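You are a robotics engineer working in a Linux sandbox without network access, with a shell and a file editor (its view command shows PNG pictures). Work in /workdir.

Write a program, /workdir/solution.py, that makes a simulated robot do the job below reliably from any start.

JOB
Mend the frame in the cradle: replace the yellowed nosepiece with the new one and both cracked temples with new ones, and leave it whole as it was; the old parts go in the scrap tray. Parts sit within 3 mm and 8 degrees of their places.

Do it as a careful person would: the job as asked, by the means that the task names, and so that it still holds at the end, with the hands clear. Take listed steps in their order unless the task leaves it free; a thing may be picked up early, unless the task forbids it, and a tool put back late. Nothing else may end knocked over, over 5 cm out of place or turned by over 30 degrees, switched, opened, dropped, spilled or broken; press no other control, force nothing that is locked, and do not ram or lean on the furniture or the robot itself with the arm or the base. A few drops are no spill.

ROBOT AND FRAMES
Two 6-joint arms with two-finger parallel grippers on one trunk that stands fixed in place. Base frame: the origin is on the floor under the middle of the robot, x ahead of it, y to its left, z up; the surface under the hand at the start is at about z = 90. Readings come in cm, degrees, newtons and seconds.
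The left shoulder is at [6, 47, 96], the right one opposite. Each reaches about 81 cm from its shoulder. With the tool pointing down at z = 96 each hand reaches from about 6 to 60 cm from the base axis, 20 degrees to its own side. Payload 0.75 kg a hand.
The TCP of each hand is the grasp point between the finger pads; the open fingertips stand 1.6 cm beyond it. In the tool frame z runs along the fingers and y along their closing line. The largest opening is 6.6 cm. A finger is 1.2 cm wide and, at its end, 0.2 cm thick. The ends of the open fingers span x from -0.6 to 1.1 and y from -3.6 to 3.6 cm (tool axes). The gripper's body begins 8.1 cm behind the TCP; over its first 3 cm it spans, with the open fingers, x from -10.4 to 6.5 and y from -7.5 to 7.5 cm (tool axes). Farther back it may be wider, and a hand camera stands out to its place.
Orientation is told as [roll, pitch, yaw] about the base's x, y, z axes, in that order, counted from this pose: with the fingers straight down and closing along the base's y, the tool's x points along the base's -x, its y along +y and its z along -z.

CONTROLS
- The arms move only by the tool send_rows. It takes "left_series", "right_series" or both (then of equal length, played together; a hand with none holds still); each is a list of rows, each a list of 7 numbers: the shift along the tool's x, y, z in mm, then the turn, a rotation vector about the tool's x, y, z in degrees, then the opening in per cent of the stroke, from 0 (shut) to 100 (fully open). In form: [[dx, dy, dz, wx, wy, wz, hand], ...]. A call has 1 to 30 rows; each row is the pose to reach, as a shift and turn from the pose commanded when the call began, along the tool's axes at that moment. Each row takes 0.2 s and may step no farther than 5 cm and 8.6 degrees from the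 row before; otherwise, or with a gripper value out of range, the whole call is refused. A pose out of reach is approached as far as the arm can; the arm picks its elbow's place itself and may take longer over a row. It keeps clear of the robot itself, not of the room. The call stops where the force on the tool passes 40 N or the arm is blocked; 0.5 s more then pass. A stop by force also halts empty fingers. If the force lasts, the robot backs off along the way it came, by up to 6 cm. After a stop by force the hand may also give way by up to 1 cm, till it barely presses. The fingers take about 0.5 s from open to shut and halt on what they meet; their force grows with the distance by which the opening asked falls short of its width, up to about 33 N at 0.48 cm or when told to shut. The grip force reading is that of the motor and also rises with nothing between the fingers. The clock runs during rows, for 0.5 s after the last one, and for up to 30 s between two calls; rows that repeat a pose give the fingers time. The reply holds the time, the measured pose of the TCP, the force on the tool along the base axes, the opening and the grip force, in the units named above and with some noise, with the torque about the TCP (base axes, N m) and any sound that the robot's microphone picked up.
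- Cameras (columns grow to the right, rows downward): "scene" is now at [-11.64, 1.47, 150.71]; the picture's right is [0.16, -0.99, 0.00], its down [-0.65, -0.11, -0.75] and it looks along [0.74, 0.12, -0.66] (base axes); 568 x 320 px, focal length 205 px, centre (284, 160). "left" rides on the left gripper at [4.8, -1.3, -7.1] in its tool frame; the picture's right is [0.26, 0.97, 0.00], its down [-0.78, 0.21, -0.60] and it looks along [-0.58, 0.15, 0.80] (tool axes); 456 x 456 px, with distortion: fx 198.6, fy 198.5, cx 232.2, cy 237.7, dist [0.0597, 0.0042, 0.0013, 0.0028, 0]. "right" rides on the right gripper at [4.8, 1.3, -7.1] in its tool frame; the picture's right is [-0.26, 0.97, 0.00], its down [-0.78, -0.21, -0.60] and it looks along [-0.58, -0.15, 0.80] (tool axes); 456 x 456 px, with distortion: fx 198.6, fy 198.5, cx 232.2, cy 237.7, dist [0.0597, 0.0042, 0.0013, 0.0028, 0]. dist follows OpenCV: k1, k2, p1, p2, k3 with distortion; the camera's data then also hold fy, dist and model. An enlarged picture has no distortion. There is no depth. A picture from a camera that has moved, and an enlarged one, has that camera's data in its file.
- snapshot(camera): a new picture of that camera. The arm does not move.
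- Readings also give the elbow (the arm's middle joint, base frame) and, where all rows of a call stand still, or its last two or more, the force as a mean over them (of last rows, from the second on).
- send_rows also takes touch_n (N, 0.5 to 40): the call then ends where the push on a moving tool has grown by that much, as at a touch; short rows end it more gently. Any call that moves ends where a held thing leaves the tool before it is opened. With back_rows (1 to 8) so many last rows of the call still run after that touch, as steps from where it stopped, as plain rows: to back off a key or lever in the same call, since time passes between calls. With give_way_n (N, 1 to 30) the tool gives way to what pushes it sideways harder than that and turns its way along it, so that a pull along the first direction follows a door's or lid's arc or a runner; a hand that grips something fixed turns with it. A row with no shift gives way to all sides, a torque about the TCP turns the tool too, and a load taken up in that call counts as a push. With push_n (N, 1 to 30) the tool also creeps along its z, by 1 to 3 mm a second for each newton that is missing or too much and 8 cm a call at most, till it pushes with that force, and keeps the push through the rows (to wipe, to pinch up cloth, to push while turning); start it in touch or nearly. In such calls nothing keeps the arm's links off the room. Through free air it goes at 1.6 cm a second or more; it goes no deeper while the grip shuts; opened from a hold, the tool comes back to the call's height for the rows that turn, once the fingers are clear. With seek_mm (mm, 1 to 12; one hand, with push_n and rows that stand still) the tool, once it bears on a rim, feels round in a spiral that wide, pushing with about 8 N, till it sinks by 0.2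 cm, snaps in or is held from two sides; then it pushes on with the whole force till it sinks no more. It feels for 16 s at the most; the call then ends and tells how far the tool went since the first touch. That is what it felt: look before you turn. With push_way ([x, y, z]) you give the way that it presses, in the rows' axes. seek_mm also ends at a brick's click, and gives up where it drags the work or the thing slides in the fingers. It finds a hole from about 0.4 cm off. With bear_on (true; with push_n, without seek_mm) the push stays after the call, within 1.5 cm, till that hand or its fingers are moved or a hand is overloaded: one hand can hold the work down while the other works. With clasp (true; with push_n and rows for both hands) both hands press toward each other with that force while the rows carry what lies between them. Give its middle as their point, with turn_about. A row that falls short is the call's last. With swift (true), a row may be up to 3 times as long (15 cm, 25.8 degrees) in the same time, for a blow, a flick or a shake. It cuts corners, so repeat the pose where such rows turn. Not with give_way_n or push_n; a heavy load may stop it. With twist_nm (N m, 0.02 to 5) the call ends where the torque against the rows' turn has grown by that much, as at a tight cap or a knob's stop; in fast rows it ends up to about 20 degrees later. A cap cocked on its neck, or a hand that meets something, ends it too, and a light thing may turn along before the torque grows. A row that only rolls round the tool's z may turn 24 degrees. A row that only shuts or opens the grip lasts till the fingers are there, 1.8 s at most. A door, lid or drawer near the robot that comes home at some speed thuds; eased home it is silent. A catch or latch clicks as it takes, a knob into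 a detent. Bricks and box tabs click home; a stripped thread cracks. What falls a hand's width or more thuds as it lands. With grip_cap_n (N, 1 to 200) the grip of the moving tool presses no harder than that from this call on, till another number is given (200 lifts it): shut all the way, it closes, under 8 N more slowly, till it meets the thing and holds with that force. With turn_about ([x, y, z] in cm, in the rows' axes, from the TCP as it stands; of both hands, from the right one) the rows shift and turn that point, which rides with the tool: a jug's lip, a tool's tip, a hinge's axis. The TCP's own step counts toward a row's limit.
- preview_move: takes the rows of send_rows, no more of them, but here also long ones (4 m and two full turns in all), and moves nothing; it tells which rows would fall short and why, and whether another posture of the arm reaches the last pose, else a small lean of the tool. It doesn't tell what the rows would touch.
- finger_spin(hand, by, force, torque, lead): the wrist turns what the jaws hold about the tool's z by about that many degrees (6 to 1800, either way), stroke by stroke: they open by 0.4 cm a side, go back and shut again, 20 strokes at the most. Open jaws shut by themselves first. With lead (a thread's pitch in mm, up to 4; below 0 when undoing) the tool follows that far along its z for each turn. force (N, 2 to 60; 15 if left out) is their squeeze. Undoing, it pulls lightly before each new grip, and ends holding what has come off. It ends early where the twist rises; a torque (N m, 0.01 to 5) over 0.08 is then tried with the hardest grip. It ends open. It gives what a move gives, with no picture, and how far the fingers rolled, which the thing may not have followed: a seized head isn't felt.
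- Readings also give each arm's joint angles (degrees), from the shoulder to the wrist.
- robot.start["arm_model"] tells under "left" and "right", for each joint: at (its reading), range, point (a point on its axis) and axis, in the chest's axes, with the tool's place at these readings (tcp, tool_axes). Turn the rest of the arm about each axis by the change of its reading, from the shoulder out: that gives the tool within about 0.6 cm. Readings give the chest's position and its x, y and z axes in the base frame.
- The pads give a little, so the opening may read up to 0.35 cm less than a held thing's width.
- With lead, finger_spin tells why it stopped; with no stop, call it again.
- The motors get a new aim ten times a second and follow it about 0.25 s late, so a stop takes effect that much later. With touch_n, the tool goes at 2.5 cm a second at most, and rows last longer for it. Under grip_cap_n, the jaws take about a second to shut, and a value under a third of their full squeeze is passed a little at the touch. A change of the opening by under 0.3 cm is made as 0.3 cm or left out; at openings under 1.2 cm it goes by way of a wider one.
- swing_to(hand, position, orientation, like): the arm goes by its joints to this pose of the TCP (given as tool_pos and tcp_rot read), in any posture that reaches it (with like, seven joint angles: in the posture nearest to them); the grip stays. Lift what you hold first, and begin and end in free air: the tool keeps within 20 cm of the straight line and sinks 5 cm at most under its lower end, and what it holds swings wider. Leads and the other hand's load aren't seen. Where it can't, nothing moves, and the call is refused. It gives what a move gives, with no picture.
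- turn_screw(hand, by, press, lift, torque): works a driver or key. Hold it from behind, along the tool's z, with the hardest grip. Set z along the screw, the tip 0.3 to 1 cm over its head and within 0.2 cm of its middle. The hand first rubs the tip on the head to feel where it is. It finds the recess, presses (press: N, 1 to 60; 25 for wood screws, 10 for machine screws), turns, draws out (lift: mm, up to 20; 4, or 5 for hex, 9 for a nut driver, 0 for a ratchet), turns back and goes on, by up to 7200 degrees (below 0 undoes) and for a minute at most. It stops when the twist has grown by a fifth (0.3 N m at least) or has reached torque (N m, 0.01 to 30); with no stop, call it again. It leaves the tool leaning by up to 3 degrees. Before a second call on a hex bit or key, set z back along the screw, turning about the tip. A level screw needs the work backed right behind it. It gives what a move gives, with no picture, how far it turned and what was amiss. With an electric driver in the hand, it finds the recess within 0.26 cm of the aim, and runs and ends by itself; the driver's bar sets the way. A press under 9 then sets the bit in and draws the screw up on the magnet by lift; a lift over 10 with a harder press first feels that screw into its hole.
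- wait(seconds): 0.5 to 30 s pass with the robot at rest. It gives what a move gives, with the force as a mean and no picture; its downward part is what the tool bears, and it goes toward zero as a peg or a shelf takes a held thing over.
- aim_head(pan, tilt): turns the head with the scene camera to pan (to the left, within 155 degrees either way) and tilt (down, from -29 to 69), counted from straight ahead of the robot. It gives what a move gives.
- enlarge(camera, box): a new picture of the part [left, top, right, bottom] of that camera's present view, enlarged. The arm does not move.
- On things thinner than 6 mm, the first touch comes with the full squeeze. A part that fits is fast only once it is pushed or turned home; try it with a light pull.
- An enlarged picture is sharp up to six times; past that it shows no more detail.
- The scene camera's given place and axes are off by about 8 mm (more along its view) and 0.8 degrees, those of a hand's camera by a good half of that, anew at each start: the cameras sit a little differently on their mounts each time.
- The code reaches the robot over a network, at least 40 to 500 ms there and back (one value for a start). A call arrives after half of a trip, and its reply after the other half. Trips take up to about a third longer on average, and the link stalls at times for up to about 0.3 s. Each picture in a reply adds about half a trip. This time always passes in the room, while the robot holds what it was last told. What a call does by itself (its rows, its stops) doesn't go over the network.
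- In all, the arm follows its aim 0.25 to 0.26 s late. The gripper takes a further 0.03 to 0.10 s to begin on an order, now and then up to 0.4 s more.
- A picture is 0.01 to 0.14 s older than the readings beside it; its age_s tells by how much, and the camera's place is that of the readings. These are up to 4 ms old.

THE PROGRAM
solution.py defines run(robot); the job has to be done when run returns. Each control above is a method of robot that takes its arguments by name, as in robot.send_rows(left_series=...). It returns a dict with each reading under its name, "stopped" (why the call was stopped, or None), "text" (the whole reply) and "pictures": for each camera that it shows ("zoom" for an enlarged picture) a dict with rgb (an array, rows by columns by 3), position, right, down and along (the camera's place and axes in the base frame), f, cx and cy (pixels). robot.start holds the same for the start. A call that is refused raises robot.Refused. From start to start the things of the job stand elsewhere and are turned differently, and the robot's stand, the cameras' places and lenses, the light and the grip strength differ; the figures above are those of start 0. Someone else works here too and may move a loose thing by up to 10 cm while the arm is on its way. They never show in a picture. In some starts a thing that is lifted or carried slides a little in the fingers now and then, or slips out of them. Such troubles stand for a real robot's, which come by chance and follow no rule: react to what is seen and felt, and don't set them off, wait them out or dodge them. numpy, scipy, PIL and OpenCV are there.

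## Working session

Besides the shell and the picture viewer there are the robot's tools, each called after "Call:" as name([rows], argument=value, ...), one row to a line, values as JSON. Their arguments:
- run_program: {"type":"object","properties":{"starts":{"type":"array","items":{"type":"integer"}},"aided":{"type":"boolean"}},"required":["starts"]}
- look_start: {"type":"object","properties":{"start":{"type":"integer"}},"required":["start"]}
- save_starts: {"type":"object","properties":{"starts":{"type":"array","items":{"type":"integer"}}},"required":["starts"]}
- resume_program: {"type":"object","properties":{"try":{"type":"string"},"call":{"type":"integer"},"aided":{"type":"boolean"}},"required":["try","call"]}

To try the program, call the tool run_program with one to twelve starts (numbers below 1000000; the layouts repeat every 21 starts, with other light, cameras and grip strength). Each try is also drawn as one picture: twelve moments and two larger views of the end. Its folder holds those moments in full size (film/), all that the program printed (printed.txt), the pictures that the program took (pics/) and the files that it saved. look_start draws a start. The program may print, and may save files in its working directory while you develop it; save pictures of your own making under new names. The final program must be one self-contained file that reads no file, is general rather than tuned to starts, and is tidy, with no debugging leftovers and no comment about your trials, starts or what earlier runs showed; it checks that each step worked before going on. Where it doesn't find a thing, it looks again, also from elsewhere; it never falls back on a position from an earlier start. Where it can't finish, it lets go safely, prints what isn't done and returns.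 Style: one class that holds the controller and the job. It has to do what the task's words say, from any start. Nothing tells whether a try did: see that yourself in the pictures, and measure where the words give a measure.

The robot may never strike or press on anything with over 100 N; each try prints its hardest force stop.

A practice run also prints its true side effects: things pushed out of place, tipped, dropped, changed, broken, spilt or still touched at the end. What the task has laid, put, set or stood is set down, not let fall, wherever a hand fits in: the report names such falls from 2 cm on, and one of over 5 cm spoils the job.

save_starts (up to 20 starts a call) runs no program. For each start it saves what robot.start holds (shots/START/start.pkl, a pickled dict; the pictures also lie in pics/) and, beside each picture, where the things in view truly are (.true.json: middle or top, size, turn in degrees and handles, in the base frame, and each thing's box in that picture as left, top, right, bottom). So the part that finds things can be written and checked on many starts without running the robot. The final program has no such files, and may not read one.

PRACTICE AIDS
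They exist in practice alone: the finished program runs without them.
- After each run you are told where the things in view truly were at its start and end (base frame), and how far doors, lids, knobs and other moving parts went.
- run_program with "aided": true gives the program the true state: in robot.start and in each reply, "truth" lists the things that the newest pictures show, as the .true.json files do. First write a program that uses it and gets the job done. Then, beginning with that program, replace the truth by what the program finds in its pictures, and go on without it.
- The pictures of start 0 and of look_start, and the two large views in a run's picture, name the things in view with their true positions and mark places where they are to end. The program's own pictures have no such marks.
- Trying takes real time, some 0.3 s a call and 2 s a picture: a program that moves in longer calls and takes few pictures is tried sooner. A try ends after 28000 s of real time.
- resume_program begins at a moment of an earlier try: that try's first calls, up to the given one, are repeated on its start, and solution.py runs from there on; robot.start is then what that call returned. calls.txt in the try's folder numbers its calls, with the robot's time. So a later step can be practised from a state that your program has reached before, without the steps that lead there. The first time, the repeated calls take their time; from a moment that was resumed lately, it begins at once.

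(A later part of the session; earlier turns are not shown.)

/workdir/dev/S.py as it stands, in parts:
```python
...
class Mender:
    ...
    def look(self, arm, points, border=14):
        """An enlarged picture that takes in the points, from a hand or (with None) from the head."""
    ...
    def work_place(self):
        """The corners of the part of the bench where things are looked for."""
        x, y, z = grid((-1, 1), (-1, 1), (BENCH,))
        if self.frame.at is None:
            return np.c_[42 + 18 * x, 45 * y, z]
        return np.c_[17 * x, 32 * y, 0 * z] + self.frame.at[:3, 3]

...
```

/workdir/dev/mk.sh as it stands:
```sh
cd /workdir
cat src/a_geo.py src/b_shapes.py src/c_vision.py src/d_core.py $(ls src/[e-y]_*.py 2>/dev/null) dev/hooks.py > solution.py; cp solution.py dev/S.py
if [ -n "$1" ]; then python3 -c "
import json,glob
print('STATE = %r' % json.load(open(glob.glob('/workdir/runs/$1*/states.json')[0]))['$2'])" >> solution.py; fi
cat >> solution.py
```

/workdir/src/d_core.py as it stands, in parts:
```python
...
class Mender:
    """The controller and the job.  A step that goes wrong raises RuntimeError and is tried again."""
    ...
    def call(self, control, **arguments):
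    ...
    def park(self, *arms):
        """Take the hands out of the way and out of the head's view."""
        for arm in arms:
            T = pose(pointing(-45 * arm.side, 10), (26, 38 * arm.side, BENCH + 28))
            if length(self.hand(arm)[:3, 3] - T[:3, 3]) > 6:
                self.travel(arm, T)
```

View /tmp/m.png

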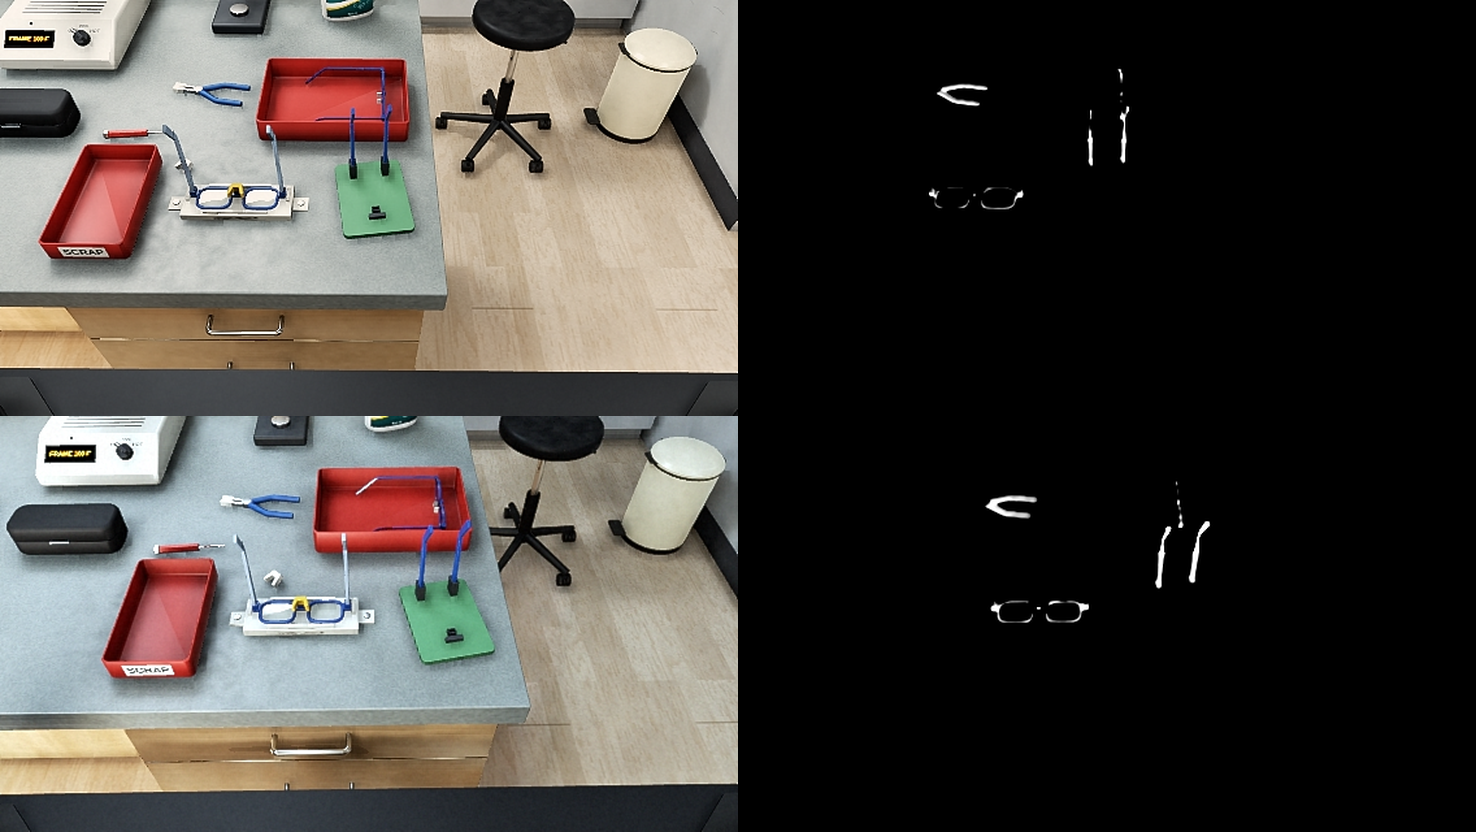

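```bash
cd /workdir; bash dev/mk.sh <<'E'
def test(robot):
    m = Mender(robot)
    m.park(*m.arms)
    m.call("aim_head", pan=0, tilt=50)
    m.lenses["scene"] = m.call("snapshot", camera="scene")["pictures"]["scene"]
    m.look(None, m.work_place(), 0)
    for j in range(3):
        for i in range(4):
            x, y = 105 + 88 * i, 72 + 48 * j
            m.call("enlarge", camera="scene", box=[x, y, x + 95, y + 54])
E
```

```text
(no output)
```

Call:
run_program(starts=[42,43,44,45,46,47,48,49,50,51])

```text
start 42: the program ran to its end; ended at 9 s after 17 calls; force stops 0; side effects: none; picture: runs/027_start42/film.png
truly, at the start (base frame, cm): glasses front middle [40.0, -1.0, 91.8], turned -90.0 degrees; new nosepiece middle [49.3, -25.4, 90.6], turned 81.0 degrees; new temple middle [39.6, -15.3, 97.9], turned -103.0 degrees; new temple middle [38.5, -19.9, 97.9], turned -103.0 degrees; yellowed nosepiece middle [40.1, -1.0, 92.6], turned -90.0 degrees; cracked temple middle [39.9, 5.3, 98.9], turned -90.0 degrees; cracked temple middle [39.9, -7.4, 98.9], turned -90.0 degrees; scrap tray top [39.5, 17.5, 90.4], turned -90.0 degrees; spares board middle [35.6, -16.8, 91.7], turned -103.0 degrees; scrap tray middle [39.5, 17.5, 91.7], turned -90.0 degrees; blue round glasses left temple middle [55.4, -14.5, 92.9], turned to 0.0 degrees (shut 85.0, open 0.0); optical screwdriver middle [54.7, 17.4, 90.5], turned -84.0 degrees; glasses middle [62.0, -22.0, 92.5], turned 0.0 degrees; job tray middle [62.0, -14.0, 92.1], turned 0.0 degrees; right bench top drawer middle [41.6, -2.0, 77.3], slid to -0.0 (shut 0.0, open 29.0); blue round glasses right temple middle [68.6, -14.5, 92.9], turned to 0.0 degrees (shut 85.0, open 0.0)
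truly, at the end (base frame, cm): glasses front middle [40.0, -1.0, 91.8], turned -90.0 degrees; new nosepiece middle [49.3, -25.4, 90.6], turned 81.0 degrees; new temple middle [39.6, -15.3, 97.9], turned -103.0 degrees; new temple middle [38.5, -19.9, 97.9], turned -103.0 degrees; yellowed nosepiece middle [40.1, -1.0, 92.6], turned -90.0 degrees; cracked temple middle [39.9, 5.3, 98.9], turned -90.0 degrees; cracked temple middle [39.9, -7.4, 98.9], turned -90.0 degrees; scrap tray top [39.5, 17.5, 90.4], turned -90.0 degrees; spares board middle [35.6, -16.8, 91.7], turned -103.0 degrees; scrap tray middle [39.5, 17.5, 91.7], turned -90.0 degrees; black glasses case lid middle [57.0, 36.0, 94.6], turned to -0.0 degrees (shut 0.0, open 105.0); glasses case middle [57.0, 36.0, 91.4], turned -90.0 degrees; glasses middle [54.0, 57.4, 92.1], turned -84.0 degrees; optical screwdriver middle [54.7, 17.4, 90.5], turned -84.0 degrees
truly, parts that move: blue round glasses left temple turns from 85 (shut) to 0 (open) degrees: 0 at the start, 0 to 0 on the way, 0 at the end; right bench top drawer slides from 0 (shut) to 290 (open) mm: -0 at the start, -0 to -0 on the way, -0 at the end; blue round glasses right temple turns from 85 (shut) to 0 (open) degrees: 0 at the start, 0 to 0 on the way, 0 at the end; black glasses case lid turns from 0 (shut) to 105 (open) degrees: -0 at the start, -0 to -0 on the way, -0 at the end

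start 43: the program ran to its end; ended at 9 s after 17 calls; force stops 0; side effects: none; picture: runs/027_start43/film.png
truly, at the start (base frame, cm): glasses front middle [40.0, -1.0, 91.8], turned -90.0 degrees; new nosepiece middle [50.3, -10.8, 90.6], turned 49.0 degrees; new temple middle [37.8, -19.0, 97.9], turned -79.0 degrees; new temple middle [38.7, -23.7, 97.9], turned -79.0 degrees; yellowed nosepiece middle [40.2, -1.0, 92.6], turned -90.0 degrees; cracked temple middle [39.9, 5.4, 98.9], turned -90.0 degrees; cracked temple middle [39.9, -7.3, 98.9], turned -90.0 degrees; scrap tray top [39.5, 17.5, 90.4], turned -90.0 degrees; spares board middle [34.7, -22.0, 91.7], turned -79.0 degrees; scrap tray middle [39.5, 17.5, 91.7], turned -90.0 degrees; blue round glasses left temple middle [55.4, -14.5, 92.9], turned to 0.0 degrees (shut 85.0, open 0.0); optical screwdriver middle [54.7, 17.4, 90.5], turned -84.0 degrees; glasses middle [62.0, -22.0, 92.5], turned 0.0 degrees; job tray middle [62.0, -14.0, 92.1], turned 0.0 degrees; right bench top drawer middle [41.6, -2.0, 77.3], slid to -0.0 (shut 0.0, open 29.0); blue round glasses right temple middle [68.6, -14.5, 92.9], turned to 0.0 degrees (shut 85.0, open 0.0)
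truly, at the end (base frame, cm): glasses front middle [40.0, -1.0, 91.8], turned -90.0 degrees; new nosepiece middle [50.3, -10.8, 90.6], turned 49.0 degrees; new temple middle [37.8, -19.0, 97.9], turned -79.0 degrees; new temple middle [38.7, -23.7, 97.9], turned -79.0 degrees; yellowed nosepiece middle [40.2, -1.0, 92.6], turned -90.0 degrees; cracked temple middle [39.9, 5.4, 98.9], turned -90.0 degrees; cracked temple middle [39.9, -7.3, 98.9], turned -90.0 degrees; scrap tray top [39.5, 17.5, 90.4], turned -90.0 degrees; spares board middle [34.7, -22.0, 91.7], turned -79.0 degrees; scrap tray middle [39.5, 17.5, 91.7], turned -90.0 degrees; black glasses case lid middle [57.0, 36.0, 94.6], turned to -0.0 degrees (shut 0.0, open 105.0); glasses case middle [57.0, 36.0, 91.4], turned -90.0 degrees; glasses middle [54.0, 57.4, 92.1], turned -84.0 degrees; optical screwdriver middle [54.7, 17.4, 90.5], turned -84.0 degrees
truly, parts that move: blue round glasses left temple turns from 85 (shut) to 0 (open) degrees: 0 at the start, 0 to 0 on the way, 0 at the end; right bench top drawer slides from 0 (shut) to 290 (open) mm: -0 at the start, -0 to -0 on the way, -0 at the end; blue round glasses right temple turns from 85 (shut) to 0 (open) degrees: 0 at the start, 0 to 0 on the way, 0 at the end; black glasses case lid turns from 0 (shut) to 105 (open) degrees: -0 at the start, -0 to -0 on the way, -0 at the end

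start 44: the program ran to its end; ended at 11 s after 17 calls; force stops 0; side effects: none; picture: runs/027_start44/film.png
truly, at the start (base frame, cm): glasses front middle [40.0, 19.0, 91.8], turned -90.0 degrees; new temple middle [45.2, -2.2, 97.9], turned -82.0 degrees; yellowed nosepiece middle [40.2, 19.0, 92.6], turned -90.0 degrees; cracked temple middle [39.9, 25.4, 98.9], turned -90.0 degrees; cracked temple middle [39.9, 12.7, 98.9], turned -90.0 degrees; scrap tray top [39.5, 37.5, 90.4], turned -90.0 degrees; scrap tray middle [39.5, 37.5, 91.7], turned -90.0 degrees; optical screwdriver middle [54.7, 37.4, 90.5], turned -84.0 degrees; black glasses case lid middle [57.0, 56.0, 94.6], turned to -0.0 degrees (shut 0.0, open 105.0); glasses case middle [57.0, 56.0, 91.4], turned -90.0 degrees; nose pad pliers middle [64.7, 28.1, 90.5], turned 80.0 degrees
truly, at the end (base frame, cm): glasses front middle [40.0, 19.0, 91.8], turned -90.0 degrees; new temple middle [44.5, 2.5, 97.9], turned -82.0 degrees; new temple middle [45.2, -2.2, 97.9], turned -82.0 degrees; yellowed nosepiece middle [40.2, 19.0, 92.6], turned -90.0 degrees; cracked temple middle [39.9, 25.4, 98.9], turned -90.0 degrees; cracked temple middle [39.9, 12.7, 98.9], turned -90.0 degrees; scrap tray top [39.5, 37.5, 90.4], turned -90.0 degrees; scrap tray middle [39.5, 37.5, 91.7], turned -90.0 degrees; optical screwdriver middle [54.7, 37.4, 90.5], turned -84.0 degrees; black glasses case lid middle [57.0, 56.0, 94.6], turned to -0.0 degrees (shut 0.0, open 105.0)
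truly, parts that move: black glasses case lid turns from 0 (shut) to 105 (open) degrees: -0 at the start, -0 to -0 on the way, -0 at the end

start 45: the program ran to its end; ended at 14 s after 17 calls; force stops 0; side effects: none; picture: runs/027_start45/film.png
truly, at the start (base frame, cm): glasses front middle [40.0, -1.0, 91.8], turned -90.0 degrees; new nosepiece middle [29.0, -25.9, 90.6], turned -151.0 degrees; new temple middle [47.2, -18.2, 97.9], turned -94.0 degrees; new temple middle [46.9, -22.9, 97.9], turned -94.0 degrees; cracked temple middle [39.9, 5.3, 98.9], turned -90.0 degrees; cracked temple middle [39.9, -7.4, 98.9], turned -90.0 degrees; scrap tray top [39.5, 17.5, 90.4], turned -90.0 degrees; scrap tray middle [39.5, 17.5, 91.7], turned -90.0 degrees; optical screwdriver middle [54.7, 17.4, 90.5], turned -84.0 degrees; spares board middle [43.5, -20.3, 91.7], turned -94.0 degrees; right bench top drawer middle [41.6, -2.0, 77.3], slid to -0.0 (shut 0.0, open 29.0); nose pad pliers middle [64.7, 8.1, 90.5], turned 80.0 degrees; nose pad pliers arm middle [66.7, 7.4, 90.5], turned to -0.0 degrees (shut 0.0, open 25.0); job tray middle [62.0, -14.0, 92.1], turned 0.0 degrees; black glasses case lid middle [57.0, 36.0, 94.6], turned to -0.0 degrees (shut 0.0, open 105.0)
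truly, at the end (base frame, cm): glasses front middle [40.0, -1.0, 91.8], turned -90.0 degrees; new nosepiece middle [29.0, -25.9, 90.6], turned -151.0 degrees; new temple middle [47.2, -18.2, 97.9], turned -94.0 degrees; new temple middle [46.9, -22.9, 97.9], turned -94.0 degrees; cracked temple middle [39.9, 5.3, 98.9], turned -90.0 degrees; cracked temple middle [39.9, -7.4, 98.9], turned -90.0 degrees; scrap tray top [39.5, 17.5, 90.4], turned -90.0 degrees; scrap tray middle [39.5, 17.5, 91.7], turned -90.0 degrees; spares board middle [43.5, -20.3, 91.7], turned -94.0 degrees; black glasses case lid middle [57.0, 36.0, 94.6], turned to -0.0 degrees (shut 0.0, open 105.0); glasses case middle [57.0, 36.0, 91.4], turned -90.0 degrees; glasses middle [54.0, 57.4, 92.1], turned -84.0 degrees; optical screwdriver middle [54.7, 17.4, 90.5], turned -84.0 degrees
truly, parts that move: right bench top drawer slides from 0 (shut) to 290 (open) mm: -0 at the start, -0 to -0 on the way, -0 at the end; nose pad pliers arm turns from 0 (shut) to 25 (open) degrees: -0 at the start, -0 to -0 on the way, -0 at the end; black glasses case lid turns from 0 (shut) to 105 (open) degrees: -0 at the start, -0 to -0 on the way, -0 at the end

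start 46: the program ran to its end; ended at 8 s after 17 calls; force stops 0; side effects: none; picture: runs/027_start46/film.png
truly, at the start (base frame, cm): glasses front middle [40.0, 19.0, 91.8], turned -90.0 degrees; new nosepiece middle [29.2, 7.8, 90.6], turned 122.0 degrees; new temple middle [43.6, 5.4, 97.9], turned -81.0 degrees; new temple middle [44.4, 0.6, 97.9], turned -81.0 degrees; yellowed nosepiece middle [40.2, 19.0, 92.6], turned -90.0 degrees; cracked temple middle [39.9, 25.4, 98.9], turned -90.0 degrees; cracked temple middle [39.9, 12.7, 98.9], turned -90.0 degrees; scrap tray top [39.5, 37.5, 90.4], turned -90.0 degrees; scrap tray middle [39.5, 37.5, 91.7], turned -90.0 degrees; optical screwdriver middle [54.7, 37.4, 90.5], turned -84.0 degrees; spares board middle [40.5, 2.5, 91.7], turned -81.0 degrees; right bench top drawer middle [41.6, 18.0, 77.3], slid to -0.0 (shut 0.0, open 29.0); blue round glasses left temple middle [55.4, 5.5, 92.9], turned to 0.0 degrees (shut 85.0, open 0.0); black glasses case lid middle [57.0, 56.0, 94.6], turned to -0.0 degrees (shut 0.0, open 105.0)
truly, at the end (base frame, cm): glasses front middle [40.0, 19.0, 91.8], turned -90.0 degrees; new nosepiece middle [29.2, 7.8, 90.6], turned 122.0 degrees; new temple middle [43.6, 5.4, 97.9], turned -81.0 degrees; new temple middle [44.4, 0.6, 97.9], turned -81.0 degrees; yellowed nosepiece middle [40.2, 19.0, 92.6], turned -90.0 degrees; cracked temple middle [39.9, 25.4, 98.9], turned -90.0 degrees; cracked temple middle [39.9, 12.7, 98.9], turned -90.0 degrees; scrap tray top [39.5, 37.5, 90.4], turned -90.0 degrees; scrap tray middle [39.5, 37.5, 91.7], turned -90.0 degrees; optical screwdriver middle [54.7, 37.4, 90.5], turned -84.0 degrees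; black glasses case lid middle [57.0, 56.0, 94.6], turned to -0.0 degrees (shut 0.0, open 105.0)
truly, parts that move: right bench top drawer slides from 0 (shut) to 290 (open) mm: -0 at the start, -0 to -0 on the way, -0 at the end; blue round glasses left temple turns from 85 (shut) to 0 (open) degrees: 0 at the start, 0 to 0 on the way, 0 at the end; black glasses case lid turns from 0 (shut) to 105 (open) degrees: -0 at the start, -0 to -0 on the way, -0 at the end

start 47: the program ran to its end; ended at 10 s after 17 calls; force stops 0; side effects: none; picture: runs/027_start47/film.png
truly, at the start (base frame, cm): glasses front middle [40.0, -1.0, 91.8], turned -90.0 degrees; new nosepiece middle [30.0, -17.0, 90.6], turned 85.0 degrees; new temple middle [43.7, -19.7, 97.9], turned -94.0 degrees; new temple middle [43.3, -24.5, 97.9], turned -94.0 degrees; yellowed nosepiece middle [40.1, -1.0, 92.6], turned -90.0 degrees; cracked temple middle [39.9, 5.3, 98.9], turned -90.0 degrees; cracked temple middle [39.9, -7.4, 98.9], turned -90.0 degrees; scrap tray top [39.5, 17.5, 90.4], turned -90.0 degrees; scrap tray middle [39.5, 17.5, 91.7], turned -90.0 degrees; optical screwdriver middle [54.7, 17.4, 90.5], turned -84.0 degrees; right bench top drawer middle [41.6, -2.0, 77.3], slid to -0.0 (shut 0.0, open 29.0); spares board middle [39.9, -21.9, 91.7], turned -94.0 degrees; black glasses case lid middle [57.0, 36.0, 94.6], turned to -0.0 degrees (shut 0.0, open 105.0); blue round glasses left temple middle [55.4, -14.5, 92.9], turned to 0.0 degrees (shut 85.0, open 0.0); nose pad pliers middle [64.7, 8.1, 90.5], turned 80.0 degrees; glasses case middle [57.0, 36.0, 91.4], turned -90.0 degrees
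truly, at the end (base frame, cm): glasses front middle [40.0, -1.0, 91.8], turned -90.0 degrees; new nosepiece middle [30.0, -17.0, 90.6], turned 85.0 degrees; new temple middle [43.7, -19.7, 97.9], turned -94.0 degrees; new temple middle [43.3, -24.5, 97.9], turned -94.0 degrees; yellowed nosepiece middle [40.1, -1.0, 92.6], turned -90.0 degrees; cracked temple middle [39.9, 5.3, 98.9], turned -90.0 degrees; cracked temple middle [39.9, -7.4, 98.9], turned -90.0 degrees; scrap tray top [39.5, 17.5, 90.4], turned -90.0 degrees; spares board middle [39.9, -21.9, 91.7], turned -94.0 degrees; scrap tray middle [39.5, 17.5, 91.7], turned -90.0 degrees; black glasses case lid middle [57.0, 36.0, 94.6], turned to -0.0 degrees (shut 0.0, open 105.0); glasses case middle [57.0, 36.0, 91.4], turned -90.0 degrees; glasses middle [54.0, 57.4, 92.1], turned -84.0 degrees; optical screwdriver middle [54.7, 17.4, 90.5], turned -84.0 degrees
truly, parts that move: right bench top drawer slides from 0 (shut) to 290 (open) mm: -0 at the start, -0 to -0 on the way, -0 at the end; black glasses case lid turns from 0 (shut) to 105 (open) degrees: -0 at the start, -0 to -0 on the way, -0 at the end; blue round glasses left temple turns from 85 (shut) to 0 (open) degrees: 0 at the start, 0 to 0 on the way, 0 at the end

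start 48: the program ran to its end; ended at 18 s after 17 calls; force stops 0; side effects: none; picture: runs/027_start48/film.png
truly, at the start (base frame, cm): glasses front middle [45.0, 19.0, 91.8], turned -90.0 degrees; new nosepiece middle [35.3, 17.3, 90.6], turned -32.0 degrees; new temple middle [44.3, 5.3, 97.9], turned -84.0 degrees; new temple middle [44.8, 0.5, 97.9], turned -84.0 degrees; cracked temple middle [44.9, 25.4, 98.9], turned -90.0 degrees; cracked temple middle [44.9, 12.7, 98.9], turned -90.0 degrees; scrap tray top [44.5, 37.5, 90.4], turned -90.0 degrees; scrap tray middle [44.5, 37.5, 91.7], turned -90.0 degrees; spares board middle [41.0, 2.5, 91.7], turned -84.0 degrees; optical screwdriver middle [59.7, 37.4, 90.5], turned -84.0 degrees; right bench top drawer middle [46.6, 18.0, 77.3], slid to -0.0 (shut 0.0, open 29.0)
truly, at the end (base frame, cm): glasses front middle [45.0, 19.0, 91.8], turned -90.0 degrees; new nosepiece middle [35.3, 17.3, 90.6], turned -32.0 degrees; new temple middle [44.3, 5.3, 97.9], turned -84.0 degrees; new temple middle [44.8, 0.5, 97.9], turned -84.0 degrees; cracked temple middle [44.9, 25.4, 98.9], turned -90.0 degrees; cracked temple middle [44.9, 12.7, 98.9], turned -90.0 degrees; scrap tray top [44.5, 37.5, 90.4], turned -90.0 degrees; scrap tray middle [44.5, 37.5, 91.7], turned -90.0 degrees; optical screwdriver middle [59.7, 37.4, 90.5], turned -84.0 degrees
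truly, parts that move: right bench top drawer slides from 0 (shut) to 290 (open) mm: -0 at the start, -0 to -0 on the way, -0 at the end

start 49: the program ran to its end; ended at 13 s after 17 calls; force stops 0; side effects: none; picture: runs/027_start49/film.png
truly, at the start (base frame, cm): glasses front middle [40.0, 19.0, 91.8], turned -90.0 degrees; new nosepiece middle [41.5, -6.3, 90.6], turned 78.0 degrees; new temple middle [38.6, 3.0, 97.9], turned -90.0 degrees; new temple middle [38.6, -1.8, 97.9], turned -90.0 degrees; yellowed nosepiece middle [40.2, 19.0, 92.6], turned -90.0 degrees; cracked temple middle [39.9, 25.4, 98.9], turned -90.0 degrees; cracked temple middle [39.9, 12.7, 98.9], turned -90.0 degrees; scrap tray top [39.5, 37.5, 90.4], turned -90.0 degrees; scrap tray middle [39.5, 37.5, 91.7], turned -90.0 degrees; optical screwdriver middle [54.7, 37.4, 90.5], turned -84.0 degrees; black glasses case lid middle [57.0, 56.0, 94.6], turned to -0.0 degrees (shut 0.0, open 105.0); spares board middle [35.0, 0.6, 91.7], turned -90.0 degrees; nose pad pliers middle [64.7, 28.1, 90.5], turned 80.0 degrees; right bench top drawer middle [41.6, 18.0, 77.3], slid to -0.0 (shut 0.0, open 29.0); blue round glasses left temple middle [55.4, 5.5, 92.9], turned to 0.0 degrees (shut 85.0, open 0.0); glasses case middle [57.0, 56.0, 91.4], turned -90.0 degrees
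truly, at the end (base frame, cm): glasses front middle [40.0, 19.0, 91.8], turned -90.0 degrees; new nosepiece middle [41.5, -6.3, 90.6], turned 78.0 degrees; new temple middle [38.6, 3.0, 97.9], turned -90.0 degrees; new temple middle [38.6, -1.8, 97.9], turned -90.0 degrees; yellowed nosepiece middle [40.2, 19.0, 92.6], turned -90.0 degrees; cracked temple middle [39.9, 25.4, 98.9], turned -90.0 degrees; cracked temple middle [39.9, 12.7, 98.9], turned -90.0 degrees; scrap tray top [39.5, 37.5, 90.4], turned -90.0 degrees; scrap tray middle [39.5, 37.5, 91.7], turned -90.0 degrees; optical screwdriver middle [54.7, 37.4, 90.5], turned -84.0 degrees; black glasses case lid middle [57.0, 56.0, 94.6], turned to -0.0 degrees (shut 0.0, open 105.0)
truly, parts that move: black glasses case lid turns from 0 (shut) to 105 (open) degrees: -0 at the start, -0 to -0 on the way, -0 at the end; right bench top drawer slides from 0 (shut) to 290 (open) mm: -0 at the start, -0 to -0 on the way, -0 at the end; blue round glasses left temple turns from 85 (shut) to 0 (open) degrees: 0 at the start, 0 to 0 on the way, 0 at the end

start 50: the program ran to its end; ended at 10 s after 17 calls; force stops 0; side effects: none; picture: runs/027_start50/film.png
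truly, at the start (base frame, cm): glasses front middle [40.0, 9.0, 91.8], turned -90.0 degrees; new nosepiece middle [47.4, 13.5, 90.6], turned -134.0 degrees; new temple middle [42.3, -7.7, 97.9], turned -79.0 degrees; new temple middle [43.2, -12.4, 97.9], turned -79.0 degrees; yellowed nosepiece middle [40.2, 9.0, 92.6], turned -90.0 degrees; cracked temple middle [39.9, 15.4, 98.9], turned -90.0 degrees; cracked temple middle [39.9, 2.7, 98.9], turned -90.0 degrees; scrap tray top [39.5, 27.5, 90.4], turned -90.0 degrees; scrap tray middle [39.5, 27.5, 91.7], turned -90.0 degrees; optical screwdriver middle [54.7, 27.4, 90.5], turned -84.0 degrees; spares board middle [39.3, -10.7, 91.7], turned -79.0 degrees; right bench top drawer middle [41.6, 8.0, 77.3], slid to -0.0 (shut 0.0, open 29.0); black glasses case lid middle [57.0, 46.0, 94.6], turned to -0.0 degrees (shut 0.0, open 105.0); blue round glasses left temple middle [55.4, -4.5, 92.9], turned to 0.0 degrees (shut 85.0, open 0.0); nose pad pliers middle [64.7, 18.1, 90.5], turned 80.0 degrees; glasses case middle [57.0, 46.0, 91.4], turned -90.0 degrees
truly, at the end (base frame, cm): glasses front middle [40.0, 9.0, 91.8], turned -90.0 degrees; new nosepiece middle [47.4, 13.5, 90.6], turned -134.0 degrees; new temple middle [42.3, -7.7, 97.9], turned -79.0 degrees; new temple middle [43.2, -12.4, 97.9], turned -79.0 degrees; yellowed nosepiece middle [40.2, 9.0, 92.6], turned -90.0 degrees; cracked temple middle [39.9, 15.4, 98.9], turned -90.0 degrees; cracked temple middle [39.9, 2.7, 98.9], turned -90.0 degrees; scrap tray top [39.5, 27.5, 90.4], turned -90.0 degrees; scrap tray middle [39.5, 27.5, 91.7], turned -90.0 degrees; black glasses case lid middle [57.0, 46.0, 94.6], turned to -0.0 degrees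 (shut 0.0, open 105.0); optical screwdriver middle [54.7, 27.4, 90.5], turned -84.0 degrees; spares board middle [39.3, -10.7, 91.7], turned -79.0 degrees; glasses case middle [57.0, 46.0, 91.4], turned -90.0 degrees
truly, parts that move: right bench top drawer slides from 0 (shut) to 290 (open) mm: -0 at the start, -0 to -0 on the way, -0 at the end; black glasses case lid turns from 0 (shut) to 105 (open) degrees: -0 at the start, -0 to -0 on the way, -0 at the end; blue round glasses left temple turns from 85 (shut) to 0 (open) degrees: 0 at the start, 0 to 0 on the way, 0 at the end

start 51: the program ran to its end; ended at 12 s after 17 calls; force stops 0; side effects: none; picture: runs/027_start51/film.png
truly, at the start (base frame, cm): glasses front middle [40.0, -1.0, 91.8], turned -90.0 degrees; new temple middle [38.6, -18.6, 97.9], turned -80.0 degrees; new temple middle [39.4, -23.3, 97.9], turned -80.0 degrees; yellowed nosepiece middle [40.1, -1.0, 92.6], turned -90.0 degrees; cracked temple middle [39.9, 5.3, 98.9], turned -90.0 degrees; cracked temple middle [39.9, -7.4, 98.9], turned -90.0 degrees; scrap tray top [39.5, 17.5, 90.4], turned -90.0 degrees; scrap tray middle [39.5, 17.5, 91.7], turned -90.0 degrees; optical screwdriver middle [54.7, 17.4, 90.5], turned -84.0 degrees; right bench top drawer middle [41.6, -2.0, 77.3], slid to -0.0 (shut 0.0, open 29.0); spares board middle [35.5, -21.6, 91.7], turned -80.0 degrees; black glasses case lid middle [57.0, 36.0, 94.6], turned to -0.0 degrees (shut 0.0, open 105.0); nose pad pliers middle [64.7, 8.1, 90.5], turned 80.0 degrees; glasses case middle [57.0, 36.0, 91.4], turned -90.0 degrees; nose pad pliers arm middle [66.7, 7.4, 90.5], turned to -0.0 degrees (shut 0.0, open 25.0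)
truly, at the end (base frame, cm): glasses front middle [40.0, -1.0, 91.8], turned -90.0 degrees; new temple middle [38.6, -18.6, 97.9], turned -80.0 degrees; new temple middle [39.4, -23.3, 97.9], turned -80.0 degrees; yellowed nosepiece middle [40.1, -1.0, 92.6], turned -90.0 degrees; cracked temple middle [39.9, 5.3, 98.9], turned -90.0 degrees; cracked temple middle [39.9, -7.4, 98.9], turned -90.0 degrees; scrap tray top [39.5, 17.5, 90.4], turned -90.0 degrees; spares board middle [35.5, -21.6, 91.7], turned -80.0 degrees; scrap tray middle [39.5, 17.5, 91.7], turned -90.0 degrees; black glasses case lid middle [57.0, 36.0, 94.6], turned to -0.0 degrees (shut 0.0, open 105.0); glasses case middle [57.0, 36.0, 91.4], turned -90.0 degrees; glasses middle [54.0, 57.4, 92.1], turned -84.0 degrees; optical screwdriver middle [54.7, 17.4, 90.5], turned -84.0 degrees
truly, parts that move: right bench top drawer slides from 0 (shut) to 290 (open) mm: -0 at the start, -0 to -0 on the way, -0 at the end; black glasses case lid turns from 0 (shut) to 105 (open) degrees: -0 at the start, -0 to -0 on the way, -0 at the end; nose pad pliers arm turns from 0 (shut) to 25 (open) degrees: -0 at the start, -0 to -0 on the way, -0 at the end
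```

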